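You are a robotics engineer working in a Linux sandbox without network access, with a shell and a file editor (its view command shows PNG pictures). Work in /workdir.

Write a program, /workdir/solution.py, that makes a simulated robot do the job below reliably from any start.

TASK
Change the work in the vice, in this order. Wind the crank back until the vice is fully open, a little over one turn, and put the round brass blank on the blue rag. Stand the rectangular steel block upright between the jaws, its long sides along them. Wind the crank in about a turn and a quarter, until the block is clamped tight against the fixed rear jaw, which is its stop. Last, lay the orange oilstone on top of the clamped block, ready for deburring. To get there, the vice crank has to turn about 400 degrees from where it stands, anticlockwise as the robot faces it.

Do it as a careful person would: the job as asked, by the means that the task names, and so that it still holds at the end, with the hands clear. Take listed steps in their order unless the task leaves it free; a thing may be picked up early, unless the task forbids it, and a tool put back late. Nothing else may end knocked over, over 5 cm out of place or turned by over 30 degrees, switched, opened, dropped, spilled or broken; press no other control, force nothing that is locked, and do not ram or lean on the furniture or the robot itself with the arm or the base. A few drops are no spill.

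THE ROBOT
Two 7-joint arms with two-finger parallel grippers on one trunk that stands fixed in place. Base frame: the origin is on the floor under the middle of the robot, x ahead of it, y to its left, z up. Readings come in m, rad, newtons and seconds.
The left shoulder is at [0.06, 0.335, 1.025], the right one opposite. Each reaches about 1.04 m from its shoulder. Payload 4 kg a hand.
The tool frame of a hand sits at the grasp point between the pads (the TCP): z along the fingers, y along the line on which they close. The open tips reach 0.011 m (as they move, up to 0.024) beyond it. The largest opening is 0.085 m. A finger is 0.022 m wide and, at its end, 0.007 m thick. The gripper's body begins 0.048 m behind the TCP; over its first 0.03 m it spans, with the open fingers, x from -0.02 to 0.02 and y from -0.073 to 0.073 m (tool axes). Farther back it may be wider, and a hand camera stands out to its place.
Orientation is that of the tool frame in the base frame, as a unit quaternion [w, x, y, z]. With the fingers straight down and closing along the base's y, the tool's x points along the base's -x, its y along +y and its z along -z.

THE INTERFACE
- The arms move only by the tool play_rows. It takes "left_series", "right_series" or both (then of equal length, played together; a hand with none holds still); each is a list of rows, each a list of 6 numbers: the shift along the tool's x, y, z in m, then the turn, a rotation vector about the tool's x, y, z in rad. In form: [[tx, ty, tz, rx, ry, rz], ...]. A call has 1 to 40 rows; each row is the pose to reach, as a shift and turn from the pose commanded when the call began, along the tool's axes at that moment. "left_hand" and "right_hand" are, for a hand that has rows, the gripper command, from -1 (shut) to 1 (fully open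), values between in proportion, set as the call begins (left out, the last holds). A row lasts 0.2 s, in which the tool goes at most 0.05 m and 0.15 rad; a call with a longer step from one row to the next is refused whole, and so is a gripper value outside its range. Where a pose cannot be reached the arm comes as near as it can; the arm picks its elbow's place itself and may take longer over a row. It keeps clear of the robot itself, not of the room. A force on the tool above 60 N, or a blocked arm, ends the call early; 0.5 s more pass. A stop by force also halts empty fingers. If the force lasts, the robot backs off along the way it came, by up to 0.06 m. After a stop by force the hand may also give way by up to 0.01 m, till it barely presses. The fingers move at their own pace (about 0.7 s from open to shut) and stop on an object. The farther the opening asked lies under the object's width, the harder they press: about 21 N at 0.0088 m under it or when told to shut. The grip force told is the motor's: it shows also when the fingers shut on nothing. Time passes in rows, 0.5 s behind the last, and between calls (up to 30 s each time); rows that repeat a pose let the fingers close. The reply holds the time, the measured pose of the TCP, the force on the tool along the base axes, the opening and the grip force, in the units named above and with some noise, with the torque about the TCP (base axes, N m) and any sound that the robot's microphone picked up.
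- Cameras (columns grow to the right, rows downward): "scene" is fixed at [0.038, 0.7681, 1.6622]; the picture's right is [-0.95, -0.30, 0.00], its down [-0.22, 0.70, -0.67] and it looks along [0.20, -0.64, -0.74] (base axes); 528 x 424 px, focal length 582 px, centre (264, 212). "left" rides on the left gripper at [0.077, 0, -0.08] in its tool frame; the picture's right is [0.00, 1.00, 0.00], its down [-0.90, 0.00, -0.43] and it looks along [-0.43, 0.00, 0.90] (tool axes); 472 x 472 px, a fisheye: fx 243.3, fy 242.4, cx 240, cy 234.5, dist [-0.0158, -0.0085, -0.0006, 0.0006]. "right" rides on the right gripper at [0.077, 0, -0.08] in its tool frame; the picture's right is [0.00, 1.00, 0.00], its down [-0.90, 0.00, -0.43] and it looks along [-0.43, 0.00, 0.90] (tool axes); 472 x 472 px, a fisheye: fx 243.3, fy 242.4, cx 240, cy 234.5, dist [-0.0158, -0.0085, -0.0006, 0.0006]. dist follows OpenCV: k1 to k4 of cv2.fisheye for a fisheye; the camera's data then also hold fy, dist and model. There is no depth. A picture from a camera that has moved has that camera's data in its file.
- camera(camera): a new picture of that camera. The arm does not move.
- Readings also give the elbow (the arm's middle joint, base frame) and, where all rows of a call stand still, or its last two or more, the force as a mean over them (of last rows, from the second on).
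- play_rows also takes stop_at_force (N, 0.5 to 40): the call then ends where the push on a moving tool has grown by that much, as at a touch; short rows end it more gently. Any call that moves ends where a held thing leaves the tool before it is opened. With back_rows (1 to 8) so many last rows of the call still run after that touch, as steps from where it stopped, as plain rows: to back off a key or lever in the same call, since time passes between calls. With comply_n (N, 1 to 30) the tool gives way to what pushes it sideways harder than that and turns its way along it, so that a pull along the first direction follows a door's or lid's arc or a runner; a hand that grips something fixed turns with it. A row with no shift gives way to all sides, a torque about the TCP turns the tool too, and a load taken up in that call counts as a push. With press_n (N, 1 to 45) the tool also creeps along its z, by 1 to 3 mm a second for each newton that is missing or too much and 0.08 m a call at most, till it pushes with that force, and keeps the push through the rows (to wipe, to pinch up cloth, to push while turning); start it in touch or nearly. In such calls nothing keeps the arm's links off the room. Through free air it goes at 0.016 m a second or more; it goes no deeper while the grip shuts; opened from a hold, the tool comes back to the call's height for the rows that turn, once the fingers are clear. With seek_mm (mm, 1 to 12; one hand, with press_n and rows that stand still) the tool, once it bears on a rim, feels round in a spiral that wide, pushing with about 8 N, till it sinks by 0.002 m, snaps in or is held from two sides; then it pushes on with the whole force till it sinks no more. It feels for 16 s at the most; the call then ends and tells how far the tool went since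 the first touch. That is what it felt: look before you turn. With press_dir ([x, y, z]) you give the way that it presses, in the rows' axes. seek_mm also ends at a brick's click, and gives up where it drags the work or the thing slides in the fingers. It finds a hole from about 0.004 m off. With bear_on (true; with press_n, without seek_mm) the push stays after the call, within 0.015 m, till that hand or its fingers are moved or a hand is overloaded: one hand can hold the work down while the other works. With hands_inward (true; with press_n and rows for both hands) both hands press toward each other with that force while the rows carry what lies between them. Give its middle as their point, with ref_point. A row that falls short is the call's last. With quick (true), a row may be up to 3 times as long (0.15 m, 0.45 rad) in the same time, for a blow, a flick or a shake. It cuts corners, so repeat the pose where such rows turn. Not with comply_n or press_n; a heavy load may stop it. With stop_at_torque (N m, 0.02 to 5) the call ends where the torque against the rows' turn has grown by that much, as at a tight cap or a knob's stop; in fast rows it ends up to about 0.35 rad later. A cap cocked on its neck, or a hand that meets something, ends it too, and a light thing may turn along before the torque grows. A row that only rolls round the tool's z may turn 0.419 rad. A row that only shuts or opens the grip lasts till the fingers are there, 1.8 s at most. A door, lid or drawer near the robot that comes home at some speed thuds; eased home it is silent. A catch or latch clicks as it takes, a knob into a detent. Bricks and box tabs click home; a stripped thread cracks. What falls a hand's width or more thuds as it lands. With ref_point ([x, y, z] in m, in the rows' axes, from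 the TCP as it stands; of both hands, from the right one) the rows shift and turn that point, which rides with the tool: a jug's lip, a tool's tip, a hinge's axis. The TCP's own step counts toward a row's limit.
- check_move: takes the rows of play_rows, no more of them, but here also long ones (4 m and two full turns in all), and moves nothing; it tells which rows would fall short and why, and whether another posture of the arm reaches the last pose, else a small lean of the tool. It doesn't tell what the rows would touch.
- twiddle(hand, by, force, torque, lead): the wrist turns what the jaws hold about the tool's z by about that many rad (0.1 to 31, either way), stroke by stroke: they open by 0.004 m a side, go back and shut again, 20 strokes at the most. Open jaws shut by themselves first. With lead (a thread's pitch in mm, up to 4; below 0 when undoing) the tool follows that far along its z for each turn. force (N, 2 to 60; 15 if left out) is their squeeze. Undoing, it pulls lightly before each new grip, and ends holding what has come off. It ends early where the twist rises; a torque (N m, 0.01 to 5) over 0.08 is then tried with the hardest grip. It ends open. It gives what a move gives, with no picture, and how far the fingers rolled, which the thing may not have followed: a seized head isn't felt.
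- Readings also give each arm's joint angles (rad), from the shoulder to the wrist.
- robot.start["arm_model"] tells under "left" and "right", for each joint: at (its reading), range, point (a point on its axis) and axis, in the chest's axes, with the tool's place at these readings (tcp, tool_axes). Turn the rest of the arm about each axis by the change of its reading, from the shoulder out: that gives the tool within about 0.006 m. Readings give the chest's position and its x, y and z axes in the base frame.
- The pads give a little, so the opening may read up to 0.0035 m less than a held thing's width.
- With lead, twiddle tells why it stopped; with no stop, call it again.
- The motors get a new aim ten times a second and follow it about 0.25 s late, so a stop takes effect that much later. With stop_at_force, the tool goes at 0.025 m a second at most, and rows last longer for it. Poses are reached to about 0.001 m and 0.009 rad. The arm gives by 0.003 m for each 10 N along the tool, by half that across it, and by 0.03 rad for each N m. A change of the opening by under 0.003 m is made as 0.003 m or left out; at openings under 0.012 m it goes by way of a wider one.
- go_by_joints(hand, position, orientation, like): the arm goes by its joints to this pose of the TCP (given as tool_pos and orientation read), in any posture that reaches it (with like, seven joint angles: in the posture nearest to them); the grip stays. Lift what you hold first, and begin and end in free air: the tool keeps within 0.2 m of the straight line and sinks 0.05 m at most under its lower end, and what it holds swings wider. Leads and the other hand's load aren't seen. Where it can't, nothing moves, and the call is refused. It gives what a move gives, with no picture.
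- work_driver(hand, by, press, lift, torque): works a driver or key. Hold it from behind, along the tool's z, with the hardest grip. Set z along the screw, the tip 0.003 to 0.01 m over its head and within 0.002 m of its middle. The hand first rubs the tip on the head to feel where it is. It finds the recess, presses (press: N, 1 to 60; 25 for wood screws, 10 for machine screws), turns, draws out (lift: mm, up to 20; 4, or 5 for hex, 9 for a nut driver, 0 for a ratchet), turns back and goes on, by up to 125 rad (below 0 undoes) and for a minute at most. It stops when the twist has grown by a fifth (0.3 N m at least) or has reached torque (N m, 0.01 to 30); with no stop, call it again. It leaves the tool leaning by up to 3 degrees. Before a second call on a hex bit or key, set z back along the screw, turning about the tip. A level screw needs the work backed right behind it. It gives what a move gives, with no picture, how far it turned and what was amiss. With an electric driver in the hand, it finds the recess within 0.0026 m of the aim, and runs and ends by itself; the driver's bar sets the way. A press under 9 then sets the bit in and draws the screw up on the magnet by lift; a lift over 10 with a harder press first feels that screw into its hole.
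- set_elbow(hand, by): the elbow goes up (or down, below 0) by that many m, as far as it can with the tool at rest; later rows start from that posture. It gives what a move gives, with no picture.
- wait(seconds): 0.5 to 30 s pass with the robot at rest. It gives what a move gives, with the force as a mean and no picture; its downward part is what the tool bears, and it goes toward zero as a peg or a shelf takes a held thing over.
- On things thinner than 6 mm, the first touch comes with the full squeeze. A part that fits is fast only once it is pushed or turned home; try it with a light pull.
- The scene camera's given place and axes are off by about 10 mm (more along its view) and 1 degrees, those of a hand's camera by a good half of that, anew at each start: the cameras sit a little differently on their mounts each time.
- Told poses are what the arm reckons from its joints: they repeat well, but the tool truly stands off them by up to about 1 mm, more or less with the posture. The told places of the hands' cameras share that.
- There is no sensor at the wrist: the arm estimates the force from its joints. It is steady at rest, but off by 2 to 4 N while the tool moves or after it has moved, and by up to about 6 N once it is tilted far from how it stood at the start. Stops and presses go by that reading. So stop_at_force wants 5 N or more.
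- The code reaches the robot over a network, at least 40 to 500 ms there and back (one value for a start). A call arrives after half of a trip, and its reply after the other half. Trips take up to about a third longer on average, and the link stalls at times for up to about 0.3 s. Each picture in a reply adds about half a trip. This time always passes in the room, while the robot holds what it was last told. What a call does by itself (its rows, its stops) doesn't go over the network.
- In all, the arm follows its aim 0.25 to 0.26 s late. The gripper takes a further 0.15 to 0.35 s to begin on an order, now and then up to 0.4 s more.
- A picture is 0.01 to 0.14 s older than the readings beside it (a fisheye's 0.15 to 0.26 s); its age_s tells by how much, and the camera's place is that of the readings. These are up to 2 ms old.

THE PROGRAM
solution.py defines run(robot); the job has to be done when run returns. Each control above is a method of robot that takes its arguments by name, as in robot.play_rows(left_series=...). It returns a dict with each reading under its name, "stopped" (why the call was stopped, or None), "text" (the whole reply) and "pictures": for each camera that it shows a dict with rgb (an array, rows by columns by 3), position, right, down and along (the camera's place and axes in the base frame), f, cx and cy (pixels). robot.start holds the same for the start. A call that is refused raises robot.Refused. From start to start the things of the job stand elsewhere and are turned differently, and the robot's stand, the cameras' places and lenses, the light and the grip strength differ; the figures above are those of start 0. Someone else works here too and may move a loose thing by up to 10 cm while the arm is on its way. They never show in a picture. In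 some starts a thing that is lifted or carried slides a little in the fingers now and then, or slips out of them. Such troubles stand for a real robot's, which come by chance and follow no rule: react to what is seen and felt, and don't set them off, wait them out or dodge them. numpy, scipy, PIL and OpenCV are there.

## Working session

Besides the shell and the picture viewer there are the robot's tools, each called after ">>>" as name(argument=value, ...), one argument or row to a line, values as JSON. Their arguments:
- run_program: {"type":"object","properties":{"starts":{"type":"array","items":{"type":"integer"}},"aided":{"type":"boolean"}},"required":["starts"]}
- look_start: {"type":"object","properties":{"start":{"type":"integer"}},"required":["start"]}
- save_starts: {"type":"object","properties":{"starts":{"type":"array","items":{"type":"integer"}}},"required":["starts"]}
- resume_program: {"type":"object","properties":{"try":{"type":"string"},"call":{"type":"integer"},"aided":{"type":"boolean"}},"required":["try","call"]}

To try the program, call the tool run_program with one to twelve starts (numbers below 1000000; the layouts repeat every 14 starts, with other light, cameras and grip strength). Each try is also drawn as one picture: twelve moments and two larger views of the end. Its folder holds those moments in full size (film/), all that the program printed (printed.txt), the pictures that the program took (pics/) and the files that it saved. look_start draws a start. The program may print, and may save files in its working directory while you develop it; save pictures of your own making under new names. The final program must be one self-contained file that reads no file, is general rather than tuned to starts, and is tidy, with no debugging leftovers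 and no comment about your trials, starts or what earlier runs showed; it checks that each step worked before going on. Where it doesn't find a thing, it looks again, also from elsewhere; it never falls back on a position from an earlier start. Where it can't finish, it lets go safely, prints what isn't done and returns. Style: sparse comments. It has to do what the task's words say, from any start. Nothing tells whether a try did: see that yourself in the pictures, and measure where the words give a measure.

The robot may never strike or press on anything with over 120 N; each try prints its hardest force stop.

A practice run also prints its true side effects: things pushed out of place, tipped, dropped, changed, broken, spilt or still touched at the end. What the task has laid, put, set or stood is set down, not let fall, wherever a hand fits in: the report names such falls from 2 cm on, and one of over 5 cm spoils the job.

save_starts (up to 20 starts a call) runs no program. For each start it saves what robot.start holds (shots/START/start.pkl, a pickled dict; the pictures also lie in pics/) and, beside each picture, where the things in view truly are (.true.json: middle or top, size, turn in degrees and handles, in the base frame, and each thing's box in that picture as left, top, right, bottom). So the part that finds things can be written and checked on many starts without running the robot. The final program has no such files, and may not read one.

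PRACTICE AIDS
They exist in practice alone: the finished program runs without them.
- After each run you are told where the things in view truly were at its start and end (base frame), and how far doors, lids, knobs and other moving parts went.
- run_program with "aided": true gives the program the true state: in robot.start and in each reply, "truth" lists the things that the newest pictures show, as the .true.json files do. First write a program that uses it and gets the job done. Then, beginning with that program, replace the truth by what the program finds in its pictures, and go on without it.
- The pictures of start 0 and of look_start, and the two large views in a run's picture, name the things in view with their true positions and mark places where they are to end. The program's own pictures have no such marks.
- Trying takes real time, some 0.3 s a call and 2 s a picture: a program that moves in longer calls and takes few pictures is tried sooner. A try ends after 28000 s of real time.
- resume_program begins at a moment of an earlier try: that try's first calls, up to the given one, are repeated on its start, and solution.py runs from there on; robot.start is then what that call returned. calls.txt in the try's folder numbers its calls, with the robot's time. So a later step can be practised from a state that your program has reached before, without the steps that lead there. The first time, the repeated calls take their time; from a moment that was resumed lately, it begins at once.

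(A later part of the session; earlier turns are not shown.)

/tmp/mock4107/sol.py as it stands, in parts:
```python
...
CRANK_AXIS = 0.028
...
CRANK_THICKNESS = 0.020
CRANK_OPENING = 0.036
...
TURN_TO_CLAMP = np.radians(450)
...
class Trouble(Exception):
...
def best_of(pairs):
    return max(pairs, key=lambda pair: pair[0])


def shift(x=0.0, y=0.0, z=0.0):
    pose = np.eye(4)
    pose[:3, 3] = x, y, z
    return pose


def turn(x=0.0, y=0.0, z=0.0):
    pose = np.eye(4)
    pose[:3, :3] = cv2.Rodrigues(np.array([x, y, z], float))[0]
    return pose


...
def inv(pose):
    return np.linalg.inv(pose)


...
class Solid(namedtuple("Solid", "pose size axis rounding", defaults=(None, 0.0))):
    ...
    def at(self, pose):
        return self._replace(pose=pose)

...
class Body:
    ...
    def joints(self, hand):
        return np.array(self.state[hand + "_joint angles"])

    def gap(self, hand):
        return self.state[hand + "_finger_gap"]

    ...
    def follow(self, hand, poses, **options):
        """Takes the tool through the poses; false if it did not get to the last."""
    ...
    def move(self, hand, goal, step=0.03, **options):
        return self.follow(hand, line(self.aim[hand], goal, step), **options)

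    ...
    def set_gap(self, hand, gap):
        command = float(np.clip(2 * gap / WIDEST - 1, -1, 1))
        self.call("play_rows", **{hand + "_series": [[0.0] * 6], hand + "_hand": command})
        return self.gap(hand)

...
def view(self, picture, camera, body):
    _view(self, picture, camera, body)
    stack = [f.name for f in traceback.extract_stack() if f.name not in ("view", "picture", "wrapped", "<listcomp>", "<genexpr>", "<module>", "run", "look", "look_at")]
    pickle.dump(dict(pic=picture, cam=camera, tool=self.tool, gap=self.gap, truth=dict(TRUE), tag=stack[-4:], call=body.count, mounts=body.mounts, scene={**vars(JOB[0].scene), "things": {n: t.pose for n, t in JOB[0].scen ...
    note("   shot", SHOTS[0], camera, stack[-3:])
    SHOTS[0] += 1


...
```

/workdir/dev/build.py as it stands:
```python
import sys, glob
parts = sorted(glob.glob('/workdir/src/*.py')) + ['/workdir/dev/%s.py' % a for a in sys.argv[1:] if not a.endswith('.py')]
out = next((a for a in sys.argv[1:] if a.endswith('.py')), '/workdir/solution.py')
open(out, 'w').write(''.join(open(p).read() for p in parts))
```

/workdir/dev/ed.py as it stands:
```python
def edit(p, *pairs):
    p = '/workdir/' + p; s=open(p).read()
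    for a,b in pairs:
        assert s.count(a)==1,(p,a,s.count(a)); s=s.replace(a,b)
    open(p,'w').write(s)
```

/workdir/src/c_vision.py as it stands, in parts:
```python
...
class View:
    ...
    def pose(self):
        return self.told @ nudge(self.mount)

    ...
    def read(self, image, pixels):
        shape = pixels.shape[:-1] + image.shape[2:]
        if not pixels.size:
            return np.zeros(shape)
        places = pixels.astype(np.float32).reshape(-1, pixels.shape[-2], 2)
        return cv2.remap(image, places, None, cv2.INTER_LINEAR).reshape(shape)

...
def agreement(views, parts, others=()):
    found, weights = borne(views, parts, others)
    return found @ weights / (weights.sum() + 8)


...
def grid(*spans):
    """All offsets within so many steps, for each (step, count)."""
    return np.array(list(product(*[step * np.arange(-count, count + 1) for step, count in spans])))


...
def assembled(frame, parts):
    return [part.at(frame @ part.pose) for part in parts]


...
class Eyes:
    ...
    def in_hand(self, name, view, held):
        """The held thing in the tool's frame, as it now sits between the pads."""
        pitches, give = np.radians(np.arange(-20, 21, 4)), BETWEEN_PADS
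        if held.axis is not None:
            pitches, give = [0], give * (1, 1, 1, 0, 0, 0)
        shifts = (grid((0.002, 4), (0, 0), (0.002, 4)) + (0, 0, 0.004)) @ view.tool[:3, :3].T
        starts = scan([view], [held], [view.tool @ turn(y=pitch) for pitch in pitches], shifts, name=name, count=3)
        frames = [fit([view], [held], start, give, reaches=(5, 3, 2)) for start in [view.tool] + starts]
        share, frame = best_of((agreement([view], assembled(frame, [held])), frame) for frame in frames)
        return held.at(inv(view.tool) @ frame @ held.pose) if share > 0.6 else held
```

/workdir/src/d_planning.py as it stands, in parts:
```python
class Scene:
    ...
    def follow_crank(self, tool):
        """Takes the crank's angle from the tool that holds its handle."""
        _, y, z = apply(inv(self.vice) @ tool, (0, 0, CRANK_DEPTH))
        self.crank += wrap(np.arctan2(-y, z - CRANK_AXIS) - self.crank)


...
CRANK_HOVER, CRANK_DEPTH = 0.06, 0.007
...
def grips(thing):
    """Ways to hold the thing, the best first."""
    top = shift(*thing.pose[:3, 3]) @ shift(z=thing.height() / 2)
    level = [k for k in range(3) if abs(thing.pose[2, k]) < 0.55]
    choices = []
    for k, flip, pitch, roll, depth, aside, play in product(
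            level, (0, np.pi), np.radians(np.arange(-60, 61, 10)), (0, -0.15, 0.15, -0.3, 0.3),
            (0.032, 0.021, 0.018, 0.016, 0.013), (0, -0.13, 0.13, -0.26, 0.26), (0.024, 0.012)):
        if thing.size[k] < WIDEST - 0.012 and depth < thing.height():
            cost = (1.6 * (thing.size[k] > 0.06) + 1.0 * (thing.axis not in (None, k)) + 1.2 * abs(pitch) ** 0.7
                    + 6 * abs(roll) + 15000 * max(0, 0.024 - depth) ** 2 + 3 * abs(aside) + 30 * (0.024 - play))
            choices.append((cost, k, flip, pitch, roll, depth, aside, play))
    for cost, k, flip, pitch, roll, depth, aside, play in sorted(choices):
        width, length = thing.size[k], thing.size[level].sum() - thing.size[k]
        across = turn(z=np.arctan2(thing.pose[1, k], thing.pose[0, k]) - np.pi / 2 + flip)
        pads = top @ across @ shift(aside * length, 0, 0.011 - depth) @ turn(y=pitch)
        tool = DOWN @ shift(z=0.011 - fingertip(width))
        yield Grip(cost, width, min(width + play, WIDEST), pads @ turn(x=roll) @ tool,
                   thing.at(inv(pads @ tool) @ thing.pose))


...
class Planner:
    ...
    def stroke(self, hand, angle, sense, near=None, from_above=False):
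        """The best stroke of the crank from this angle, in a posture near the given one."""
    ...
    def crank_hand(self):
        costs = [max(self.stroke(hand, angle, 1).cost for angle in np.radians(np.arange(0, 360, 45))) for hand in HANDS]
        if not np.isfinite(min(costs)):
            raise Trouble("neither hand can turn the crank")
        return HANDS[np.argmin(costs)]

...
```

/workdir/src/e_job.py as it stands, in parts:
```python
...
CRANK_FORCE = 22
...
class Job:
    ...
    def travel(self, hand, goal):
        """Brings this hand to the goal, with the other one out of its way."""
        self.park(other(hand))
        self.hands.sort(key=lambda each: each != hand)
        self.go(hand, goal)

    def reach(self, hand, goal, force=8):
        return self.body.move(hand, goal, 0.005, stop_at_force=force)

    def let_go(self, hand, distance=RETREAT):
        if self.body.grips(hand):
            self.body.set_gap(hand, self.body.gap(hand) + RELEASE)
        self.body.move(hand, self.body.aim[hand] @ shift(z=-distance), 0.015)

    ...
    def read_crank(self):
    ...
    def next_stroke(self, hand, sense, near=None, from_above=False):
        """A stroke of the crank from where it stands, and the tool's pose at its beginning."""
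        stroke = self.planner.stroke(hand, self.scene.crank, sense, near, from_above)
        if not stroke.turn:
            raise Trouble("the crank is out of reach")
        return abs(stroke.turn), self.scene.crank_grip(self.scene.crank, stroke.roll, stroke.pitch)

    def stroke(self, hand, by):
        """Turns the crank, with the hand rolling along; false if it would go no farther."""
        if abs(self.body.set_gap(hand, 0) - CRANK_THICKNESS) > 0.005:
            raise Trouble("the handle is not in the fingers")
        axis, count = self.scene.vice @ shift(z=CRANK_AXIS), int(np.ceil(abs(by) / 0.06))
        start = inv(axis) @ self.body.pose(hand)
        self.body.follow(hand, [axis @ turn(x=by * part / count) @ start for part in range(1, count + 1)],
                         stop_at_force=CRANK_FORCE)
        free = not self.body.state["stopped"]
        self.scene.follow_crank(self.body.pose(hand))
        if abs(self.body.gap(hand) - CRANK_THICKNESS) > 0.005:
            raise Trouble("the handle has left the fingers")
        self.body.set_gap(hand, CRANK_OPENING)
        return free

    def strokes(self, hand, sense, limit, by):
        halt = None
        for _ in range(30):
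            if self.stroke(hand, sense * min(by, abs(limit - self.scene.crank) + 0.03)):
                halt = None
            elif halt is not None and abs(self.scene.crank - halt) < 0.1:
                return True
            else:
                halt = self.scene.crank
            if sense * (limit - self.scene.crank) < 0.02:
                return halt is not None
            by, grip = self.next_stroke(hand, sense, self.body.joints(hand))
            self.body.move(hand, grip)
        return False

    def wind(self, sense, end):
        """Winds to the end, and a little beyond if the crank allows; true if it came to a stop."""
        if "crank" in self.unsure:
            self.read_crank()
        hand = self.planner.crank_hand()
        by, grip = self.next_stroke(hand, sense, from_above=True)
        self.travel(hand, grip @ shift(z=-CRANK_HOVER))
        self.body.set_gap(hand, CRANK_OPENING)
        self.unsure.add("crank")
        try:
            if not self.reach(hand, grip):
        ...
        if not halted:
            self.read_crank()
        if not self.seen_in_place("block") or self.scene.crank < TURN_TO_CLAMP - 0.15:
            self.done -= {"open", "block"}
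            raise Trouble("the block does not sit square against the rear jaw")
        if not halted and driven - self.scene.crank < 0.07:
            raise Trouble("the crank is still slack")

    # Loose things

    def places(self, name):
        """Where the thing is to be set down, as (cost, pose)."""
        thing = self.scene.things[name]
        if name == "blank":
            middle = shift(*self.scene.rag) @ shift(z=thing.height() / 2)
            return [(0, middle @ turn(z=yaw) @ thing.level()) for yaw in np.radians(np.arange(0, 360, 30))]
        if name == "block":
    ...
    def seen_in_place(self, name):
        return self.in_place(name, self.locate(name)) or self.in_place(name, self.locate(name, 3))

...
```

```bash
cd /workdir; cat > dev/brief.sh <<'EOF'
#!/bin/bash
# brief.sh run-dir... : the perception and trouble lines of the logs
for r in "$@"; do echo "== $r"; grep -E '^(!|   (sight|in_hand|spot_vice|measure_vice|read_crank|find_rag|rag_around|unmoved|lower|admits|plan|slow))' $r/log.txt | cut -c1-150; done
EOF
chmod +x dev/brief.sh; dev/brief.sh runs/013_start14 runs/013_start21; grep -n -A28 '> clamp' runs/013_start21/log.txt | head -0; awk '/> clamp/{c++} c==1' runs/013_start21/log.txt | grep -E "stop_at_force': 22|angle" | tail -8 | cut -c1-220;  awk '/> clamp/{c++} c==2' runs/013_start21/log.txt | grep -E "stop_at_force': 22|angle" | tail -8 | cut -c1-220
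```

```text
== runs/013_start14
   spot_vice True [0.3524 0.1626 0.8443] ERR [0.4, -7.4, -15.7] -0.39 4.0s
   measure_vice ['left', 'right'] [0.3519 0.17   0.8605] ERR [-0.1, -0.0, 0.5] 0.00 6.0s
   read_crank True 399.9 1.2s
   sight blank 3 [10, 23, 65] yaw 178 zz 1.00 ERR [6.5, -0.5, 0.5] -1.8 m 10 e 0.59 t 0.52 2.9s
   sight stone 3 [76, -103, 12] yaw -0 zz 1.00 ERR [-1.4, -2.0, 0.5] -0.1 m 63 e 0.69 t 0.93 2.5s
   sight tin 3 [277, -50, 30] yaw -14 zz 1.00 ERR [-0.9, -0.3, 0.5] 76.2 m 54 e 0.56 t 0.83 1.3s
   sight block 3 [-1, 110, 30] yaw 77 zz 1.00 ERR [-0.9, -0.0, 0.5] -1.8 m 88 e 0.72 t 0.98 8.8s
   find_rag True [0.367 0.432 0.864] [0.366, 0.43, 0.863] 0.1s
   plan left 0.05 open 0.074 tilt [0. 0.] dz 0.0096 way 17 cost 0.39 1.9s
   sight blank 1 [1, 23, 65] yaw -0 zz 1.00 ERR [-1.7, 0.3, 0.5] -0.3 m 15 e 0.71 t 0.55 1.6s
   plan left 0.05 open 0.074 tilt [0. 0.] dz 0.0096 way 17 cost 0.00 1.2s
   sight blank 1 [0, 23, 65] yaw 180 zz 1.00 ERR [-3.2, 0.2, 0.5] -0.1 m 11 e 0.61 t 0.65 1.1s
   unmoved True 1.1s
   rag_around 1.0 0.0s
   in_hand [0.2, -0.0, -0.6] pitch 0.0 [15, 262, 55] yaw 30 zz 1.00 ERR [-1.3, -0.7, 1.3] -0.9 0.0s
   admits True 0.0s
   lower True 0.0s
   sight blank 1 [17, 263, 20] yaw 30 zz 1.00 ERR [0.1, -0.1, -1.5] 0.8 m 27 e 0.78 t 0.71 0.7s
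   rag_around 1.0 0.0s
   plan left 0.04 open 0.064 tilt [0. 0.] dz 0.0352 way 13 cost 0.54 1.6s
   sight block 1 [0, 110, 30] yaw 79 zz 1.00 ERR [-0.3, -0.2, 0.5] -0.1 m 51 e 0.77 t 0.91 3.0s
   plan left 0.04 open 0.064 tilt [0. 0.] dz 0.0352 way 13 cost 0.54 1.5s
   sight block 1 [0, 110, 30] yaw 79 zz 1.00 ERR [-0.2, -0.3, 0.5] 0.1 m 32 e 0.60 t 0.91 3.0s
   unmoved True 3.0s
   in_hand [0.9, 0.0, -2.3] pitch -0.1 [0, 1, 141] yaw 90 zz 1.00 ERR [-0.2, -0.1, 2.8] -0.3 0.0s
   admits True 0.0s
   lower True 0.0s
   sight block 1 [0, 0, 77] yaw 90 zz 1.00 ERR [-0.9, -0.1, 2.8] 0.4 m 38 e 0.85 t 0.93 3.0s
   sight block 1 [4, 0, 75] yaw 90 zz 1.00 ERR [0.5, -0.1, 0.5] 0.0 m 28 e 0.70 t 0.94 2.8s
   plan right 0.028 open 0.04 tilt [0. 0.] dz 0.0155 way 21 cost 0.88 0.2s
   sight stone 1 [78, -101, 12] yaw -0 zz 1.00 ERR [0.5, 0.0, 0.5] -0.2 m 34 e 0.65 t 0.95 0.8s
   plan right 0.028 open 0.04 tilt [0. 0.] dz 0.0155 way 21 cost 0.88 0.2s
   sight stone 1 [78, -101, 12] yaw -0 zz 1.00 ERR [1.0, -0.4, 0.5] -0.3 m 28 e 0.62 t 0.88 0.7s
   unmoved True 0.7s
   in_hand [-1.0, 0.0, 0.5] pitch -1.3 [4, -1, 145] yaw -90 zz 1.00 ERR [-0.2, -0.9, 0.5] -0.2 0.0s
   admits True 0.0s
   lower True 0.0s
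   sight stone 1 [3, 1, 117] yaw 91 zz 1.00 ERR [0.2, -0.2, 0.5] 0.6 m 31 e 0.71 t 0.88 1.1s
   sight blank 1 [18, 263, 20] yaw 30 zz 1.00 ERR [0.8, 0.4, -1.5] 0.9 m 22 e 0.69 t 0.56 0.8s
   rag_around 1.0 0.0s
   sight stone 1 [3, 1, 117] yaw 90 zz 1.00 ERR [0.3, 0.2, 0.5] 0.5 m 33 e 0.74 t 0.89 1.0s
== runs/013_start21
   spot_vice True [0.4156 0.2756 0.845 ] ERR [13.6, 5.6, -15.0] 0.60 3.5s
   measure_vice ['left', 'right'] [0.4021 0.2696 0.8601] ERR [0.1, -0.4, 0.1] 0.20 5.8s
   read_crank True 399.5 1.2s
   sight blank 3 [2, 23, 65] yaw -2 zz 1.00 ERR [-0.7, -0.5, 0.1] -1.5 m 27 e 0.73 t 0.58 3.0s
   sight stone 3 [200, -65, 12] yaw 92 zz 1.00 ERR [0.1, -0.7, 0.1] -0.0 m 69 e 0.66 t 0.84 1.8s
   sight tin 3 [277, -52, 30] yaw 2 zz 1.00 ERR [-0.6, -1.3, 0.1] -87.5 m 47 e 0.54 t 0.79 1.3s
   sight block 3 [206, 68, 30] yaw 87 zz 1.00 ERR [0.0, 0.1, 0.1] -0.9 m 95 e 0.67 t 0.90 8.7s
   find_rag True [0.416 0.532 0.863] [0.416, 0.53, 0.863] 0.1s
   plan left 0.05 open 0.074 tilt [0. 0.] dz 0.0096 way 17 cost 0.00 0.1s
   sight blank 1 [2, 24, 65] yaw -1 zz 1.00 ERR [-0.8, 0.4, 0.1] -0.5 m 15 e 0.75 t 0.49 1.0s
   plan left 0.05 open 0.074 tilt [0. 0.] dz 0.0096 way 17 cost 0.00 0.1s
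   sight blank 1 [0, 24, 65] yaw 0 zz 1.00 ERR [-3.2, 0.3, 0.1] 0.4 m 15 e 0.66 t 0.80 1.1s
   unmoved True 1.1s
   rag_around 1.0 0.0s
   in_hand [-1.0, 0.0, -0.1] pitch 0.0 [14, 260, 54] yaw 30 zz 1.00 ERR [-0.7, -1.1, 0.2] -0.9 0.0s
   admits True 0.0s
   lower True 0.0s
   sight blank 1 [18, 265, 20] yaw 30 zz 1.00 ERR [0.2, 0.6, -1.9] 2.1 m 28 e 0.77 t 0.78 0.7s
   rag_around 1.0 0.0s
   plan left 0.04 open 0.064 tilt [0. 0.] dz 0.0352 way 15 cost 0.54 0.2s
   sight block 1 [206, 68, 30] yaw 88 zz 1.00 ERR [0.2, 0.3, 0.1] 0.0 m 43 e 0.75 t 0.79 3.0s
   plan left 0.04 open 0.064 tilt [0. 0.] dz 0.0352 way 15 cost 0.54 0.1s
   sight block 1 [206, 69, 30] yaw 88 zz 1.00 ERR [-0.2, 1.0, 0.1] 0.3 m 34 e 0.67 t 0.78 3.0s
   unmoved True 3.0s
   in_hand [0.1, 0.0, -1.8] pitch -0.2 [0, 0, 141] yaw 90 zz 1.00 ERR [0.5, -0.7, 2.2] -0.0 0.0s
   admits True 0.0s
   lower True 0.0s
   sight block 1 [1, 0, 77] yaw 90 zz 1.00 ERR [-0.0, -0.8, 2.3] -0.4 m 38 e 0.83 t 0.95 2.9s
   read_crank True 458.2 0.4s
   sight block 1 [3, -1, 77] yaw 90 zz 1.00 ERR [0.5, -0.6, 2.3] 0.2 m 36 e 0.80 t 0.95 2.6s
! clamp the crank is still slack
   sight block 1 [3, -1, 77] yaw 90 zz 1.00 ERR [-0.0, -0.5, 2.3] 0.3 m 35 e 0.80 t 0.95 3.0s
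   plan right 0.028 open 0.052 tilt [40. 40.] dz 0.0153 way 15 cost 1.86 0.2s
   sight stone 1 [198, -65, 12] yaw 92 zz 1.00 ERR [-1.2, -1.0, 0.1] -0.2 m 32 e 0.64 t 0.89 0.6s
   plan right 0.028 open 0.052 tilt [60. 60.] dz 0.0117 way 15 cost 1.78 0.2s
   sight stone 1 None None 0.8s
   unmoved True 0.8s
   in_hand [-8.8, -0.0, 13.0] pitch -0.8 [2, 15, 148] yaw 90 zz 1.00 ERR [-0.4, 14.2, 1.2] 0.3 0.0s
   admits True 0.0s
   lower True 0.0s
   sight stone 1 [4, -16, 119] yaw 91 zz 1.00 ERR [0.5, -1.5, 2.4] 0.8 m 39 e 0.79 t 0.94 0.8s
   sight blank 1 [18, 265, 20] yaw 30 zz 1.00 ERR [0.7, 0.5, -1.9] 2.4 m 30 e 0.76 t 0.88 0.6s
   rag_around 1.0 0.0s
   sight stone 1 [4, -16, 119] yaw 90 zz 1.00 ERR [0.4, -1.0, 2.4] 0.6 m 38 e 0.78 t 0.93 1.0s
261 591.6  {'right': 3, 'stop_at_force': 22} p [0.2279, 0.2055, 0.8816] F [-1.6, -10.5, 13.8] gap 0.0191 22.2 crank 458.9  
   angle 461.1 tool z [ 0.09 -0.39 -0.92]
265 597.8  {'right': 3, 'stop_at_force': 22} p [0.2278, 0.2051, 0.8813] F [-3.2, -10.5, 12.4] gap 0.0191 22.5 crank 458.9  
   angle 461.3 tool z [ 0.08 -0.38 -0.92]
269 603.6  {'right': 3, 'stop_at_force': 22} p [0.2283, 0.2055, 0.8814] F [-2.0, -9.9, 12.5] gap 0.0191 23.3 crank 458.9  
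   angle 461.2 tool z [ 0.07 -0.39 -0.92]
273 609.5  {'right': 3, 'stop_at_force': 22} p [0.2282, 0.2053, 0.8816] F [-2.2, -10.1, 15.3] gap 0.0191 23.5 crank 458.8  
   angle 461.0 tool z [ 0.09 -0.39 -0.92]
300 685.7  {'right': 6, 'stop_at_force': 22} p [0.2292, 0.204, 0.8806] F [0.6, -1.0, -0.6] gap 0.0191 22.6 crank 458.6 stopped in row 6 (right hand): the force on the tool changed by as muc 
   angle 462.4 tool z [-0.05 -0.14 -0.99]
304 692.6  {'right': 5, 'stop_at_force': 22} p [0.2282, 0.2051, 0.8825] F [1.5, -4.0, -0.4] gap 0.0195 22.5 crank 458.6 stopped in row 5 (right hand): the force on the tool changed by as muc 
   angle 460.5 tool z [ 0.09 -0.32 -0.94]
```

```bash
cd /workdir && ls -l --time-style=+%T runs/013_start14/ runs/013_start21 | awk '{print $6, $7}' | tr '\n' ';' | cut -c1-900; echo; ls -l --time-style=+%T runs/013_start14/pics | awk '{print $6, $7}' | grep png | tr '\n' ';' | cut -c1-700; echo; ls -ld --time-style=+%T runs/01*; tail -3 runs/013_start14/calls.txt
```

```text
 ; ;00:00:00 calls.txt;13:03:42 film;00:00:00 film.png;13:03:18 log.txt;13:03:10 pics;13:03:18 printed.txt;12:48:57 shot000.pkl;12:49:29 shot001.pkl;12:49:36 shot002.pkl;12:49:50 shot003.pkl;12:50:00 shot004.pkl;12:50:11 shot005.pkl;12:50:40 shot006.pkl;12:50:49 shot007.pkl;12:51:03 shot008.pkl;12:51:11 shot009.pkl;12:51:23 shot010.pkl;12:51:43 shot011.pkl;12:51:52 shot012.pkl;12:52:07 shot013.pkl;12:56:12 shot014.pkl;12:56:31 shot015.pkl;12:56:48 shot016.pkl;12:57:26 shot017.pkl;12:57:39 shot018.pkl;12:58:01 shot019.pkl;12:58:22 shot020.pkl;12:58:46 shot021.pkl;13:02:04 shot022.pkl;13:02:16 shot023.pkl;13:02:26 shot024.pkl;13:02:41 shot025.pkl;13:02:56 shot026.pkl;13:03:04 shot027.pkl;13:03:10 shot028.pkl;12:48:53 solution.py; ; ; ;00:00:00 calls.txt;13:10:07 film;00:00:00 film.png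;13:09:26 log.txt;13:09:12 pics;13:09:26 printed.txt;12:48:57 shot000.pkl;12:49:30 shot001.pkl;12:49:37 sho

00:00:00 000_left.png;00:00:00 000_right.png;00:00:00 000_scene.png;00:00:00 002_left.png;00:00:00 010_right.png;00:00:00 014_right.png;00:00:00 020_right.png;00:00:00 025_right.png;00:00:00 030_right.png;00:00:00 043_left.png;00:00:00 048_left.png;00:00:00 054_left.png;00:00:00 059_left.png;00:00:00 063_left.png;00:00:00 067_left.png;00:00:00 071_left.png;00:00:00 076_left.png;00:00:00 152_left.png;00:00:00 158_left.png;00:00:00 163_left.png;00:00:00 172_left.png;00:00:00 175_left.png;00:00:00 181_left.png;00:00:00 185_left.png;00:00:00 194_left.png;00:00:00 263_right.png;00:00:00 266_right.png;00:00:00 271_right.png;00:00:00 276_right.png;00:00:00 284_right.png;00:00:00 287_right.png;00:00

drwxr-xr-x 4 agent agent 4096 11:37:08 runs/010_start2
drwxr-xr-x 4 agent agent 4096 11:38:00 runs/010_start7
drwxr-xr-x 4 agent agent 4096 11:54:15 runs/011_start14
drwxr-xr-x 4 agent agent 4096 11:54:05 runs/011_start15
drwxr-xr-x 4 agent agent 4096 11:55:38 runs/011_start17
drwxr-xr-x 4 agent agent 4096 11:53:32 runs/011_start18
drwxr-xr-x 4 agent agent 4096 11:51:58 runs/011_start19
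drwxr-xr-x 4 agent agent 4096 11:53:26 runs/011_start20
drwxr-xr-x 4 agent agent 4096 11:53:49 runs/011_start22
drwxr-xr-x 4 agent agent 4096 11:52:35 runs/011_start23
drwxr-xr-x 4 agent agent 4096 11:53:13 runs/011_start24
drwxr-xr-x 4 agent agent 4096 11:55:47 runs/011_start25
drwxr-xr-x 4 agent agent 4096 11:54:42 runs/011_start26
drwxr-xr-x 4 agent agent 4096 11:54:24 runs/011_start27
drwxr-xr-x 4 agent agent 4096 13:03:42 runs/013_start14
drwxr-xr-x 4 agent agent 4096 13:10:07 runs/013_start21
250 527.9 s camera
251 531.7 s go_by_joints
252 534.2 s go_by_joints
```

```bash
cd /workdir/dev && python3 - <<'EOF'
from ed import edit
s=open('/workdir/src/e_job.py').read()
a,b=s.index("    def stroke(self, hand, by):"),s.index("    # Loose things")
s=s[:a]+'''    def stroke(self, hand, by):
        """Turns the crank by up to so much, with the hand rolling along."""
        if abs(self.body.set_gap(hand, 0) - CRANK_THICKNESS) > 0.005:
            raise Trouble("the handle is not in the fingers")
        axis, count = self.scene.vice @ shift(z=CRANK_AXIS), int(np.ceil(abs(by) / 0.06))
        start = inv(axis) @ self.body.pose(hand)
        arc = [axis @ turn(x=by * part / count) @ start for part in range(1, count + 1)]
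        self.body.follow(hand, arc, stop_at_force=CRANK_FORCE)
        self.scene.follow_crank(self.body.pose(hand))
        if abs(self.body.gap(hand) - CRANK_THICKNESS) > 0.005:
            raise Trouble("the handle has left the fingers")
        self.body.set_gap(hand, CRANK_OPENING)

    def strokes(self, hand, sense, end, by):
        """Makes stroke after stroke; true once the crank holds against them, false if the hand gets past the end."""
        limit, idle = max(sense * end, sense * self.scene.crank) + 0.35, 0
        for _ in range(40):
            before = sense * self.scene.crank
            self.stroke(hand, sense * min(by, max(limit - before, 0.3)))
            now = sense * self.scene.crank
            idle = idle + 1 if now - before < 0.07 else 0
            if idle > (0 if now > sense * end - 0.1 else 2):
                return True
            if now > limit:
                break
            by, grip = self.next_stroke(hand, sense, self.body.joints(hand))
            self.body.move(hand, grip)
        return False

    def wind(self, sense, end):
        """Winds the crank to its stop, which is expected at the end; true if the stop was felt."""
        if "crank" in self.unsure:
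            self.read_crank()
        hand = self.planner.crank_hand()
        by, grip = self.next_stroke(hand, sense, from_above=True)
        self.travel(hand, grip @ shift(z=-CRANK_HOVER))
        self.body.set_gap(hand, CRANK_OPENING)
        self.unsure.add("crank")
        try:
            if not self.reach(hand, grip):
                raise Trouble("the fingers struck the handle")
            halted = self.strokes(hand, sense, end, by)
            self.body.move(hand, self.next_stroke(hand, -sense, self.body.joints(hand), True)[1])
        finally:
            self.let_go(hand, CRANK_HOVER)
        return halted

    def open_vice(self):
        if not self.wind(-1, 0) or self.scene.crank > 0.15:
            raise Trouble("the crank is not at its open stop")
        self.unsure.discard("crank")

    def clamp(self):
        halted = self.wind(1, TURN_TO_CLAMP)
        if not halted:
            driven = self.scene.crank
            self.read_crank()
            halted = self.scene.crank < driven - 0.08
        if not self.seen_in_place("block") or self.scene.crank < TURN_TO_CLAMP - 0.15:
            self.done -= {"open", "block"}
            raise Trouble("the block does not sit square against the rear jaw")
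        if not halted:
            raise Trouble("the crank is still slack")

'''+s[b:]
open('/workdir/src/e_job.py','w').write(s)
edit('src/d_planning.py',("                    + 6 * abs(roll) + 15000 * max(0, 0.024 - depth) ** 2 + 3 * abs(aside) + 30 * (0.024 - play))",
"                    + 2 * max(0, abs(pitch) - 0.6) + 6 * abs(roll) + 15000 * max(0, 0.024 - depth) ** 2\n                    + 3 * abs(aside) + 30 * (0.024 - play))"))
edit('src/c_vision.py',('''        shifts = (grid((0.002, 4), (0, 0), (0.002, 4)) + (0, 0, 0.004)) @ view.tool[:3, :3].T
''','''        level, down = np.cross(view.tool[:3, 1], (0, 0, 1)), np.array([0, 0, -1])
        shifts = (grid((0.002, 2), (0.002, 4)) + (0, 0.004)) @ np.array([level, down])
'''),
('''        share, frame = best_of((agreement([view], assembled(frame, [held])), frame) for frame in frames)
        return held.at(inv(view.tool) @ frame @ held.pose) if share > 0.6 else held
''','''        share, frame = best_of((agreement([view], assembled(frame, [held])) - 15 * abs((frame - view.tool)[:3, 3] @ level),
                                frame) for frame in frames)
        return held.at(inv(view.tool) @ frame @ held.pose) if share > 0.57 else held
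'''))
EOF
cd .. && python3 dev/build.py log && cd dev && python3 mock.py 7 11 | cut -c1-250
```

```text
Done.
== 7 12s left 0.05 0.074 [0. 0.] dz 0.0096 way 17 cos | left 0.04 0.064 [0. 0.] dz 0.0352 way 15 cos | right 0.028 0.052 [20. 20.] dz 0.0177 way 15 |
Done.
== 11 15s left 0.05 0.074 [0. 0.] dz 0.0096 way 17 cos | left 0.04 0.064 [0. 0.] dz 0.0352 way 15 cos | right 0.028 0.052 [20. 20.] dz 0.0177 way 32 |
```

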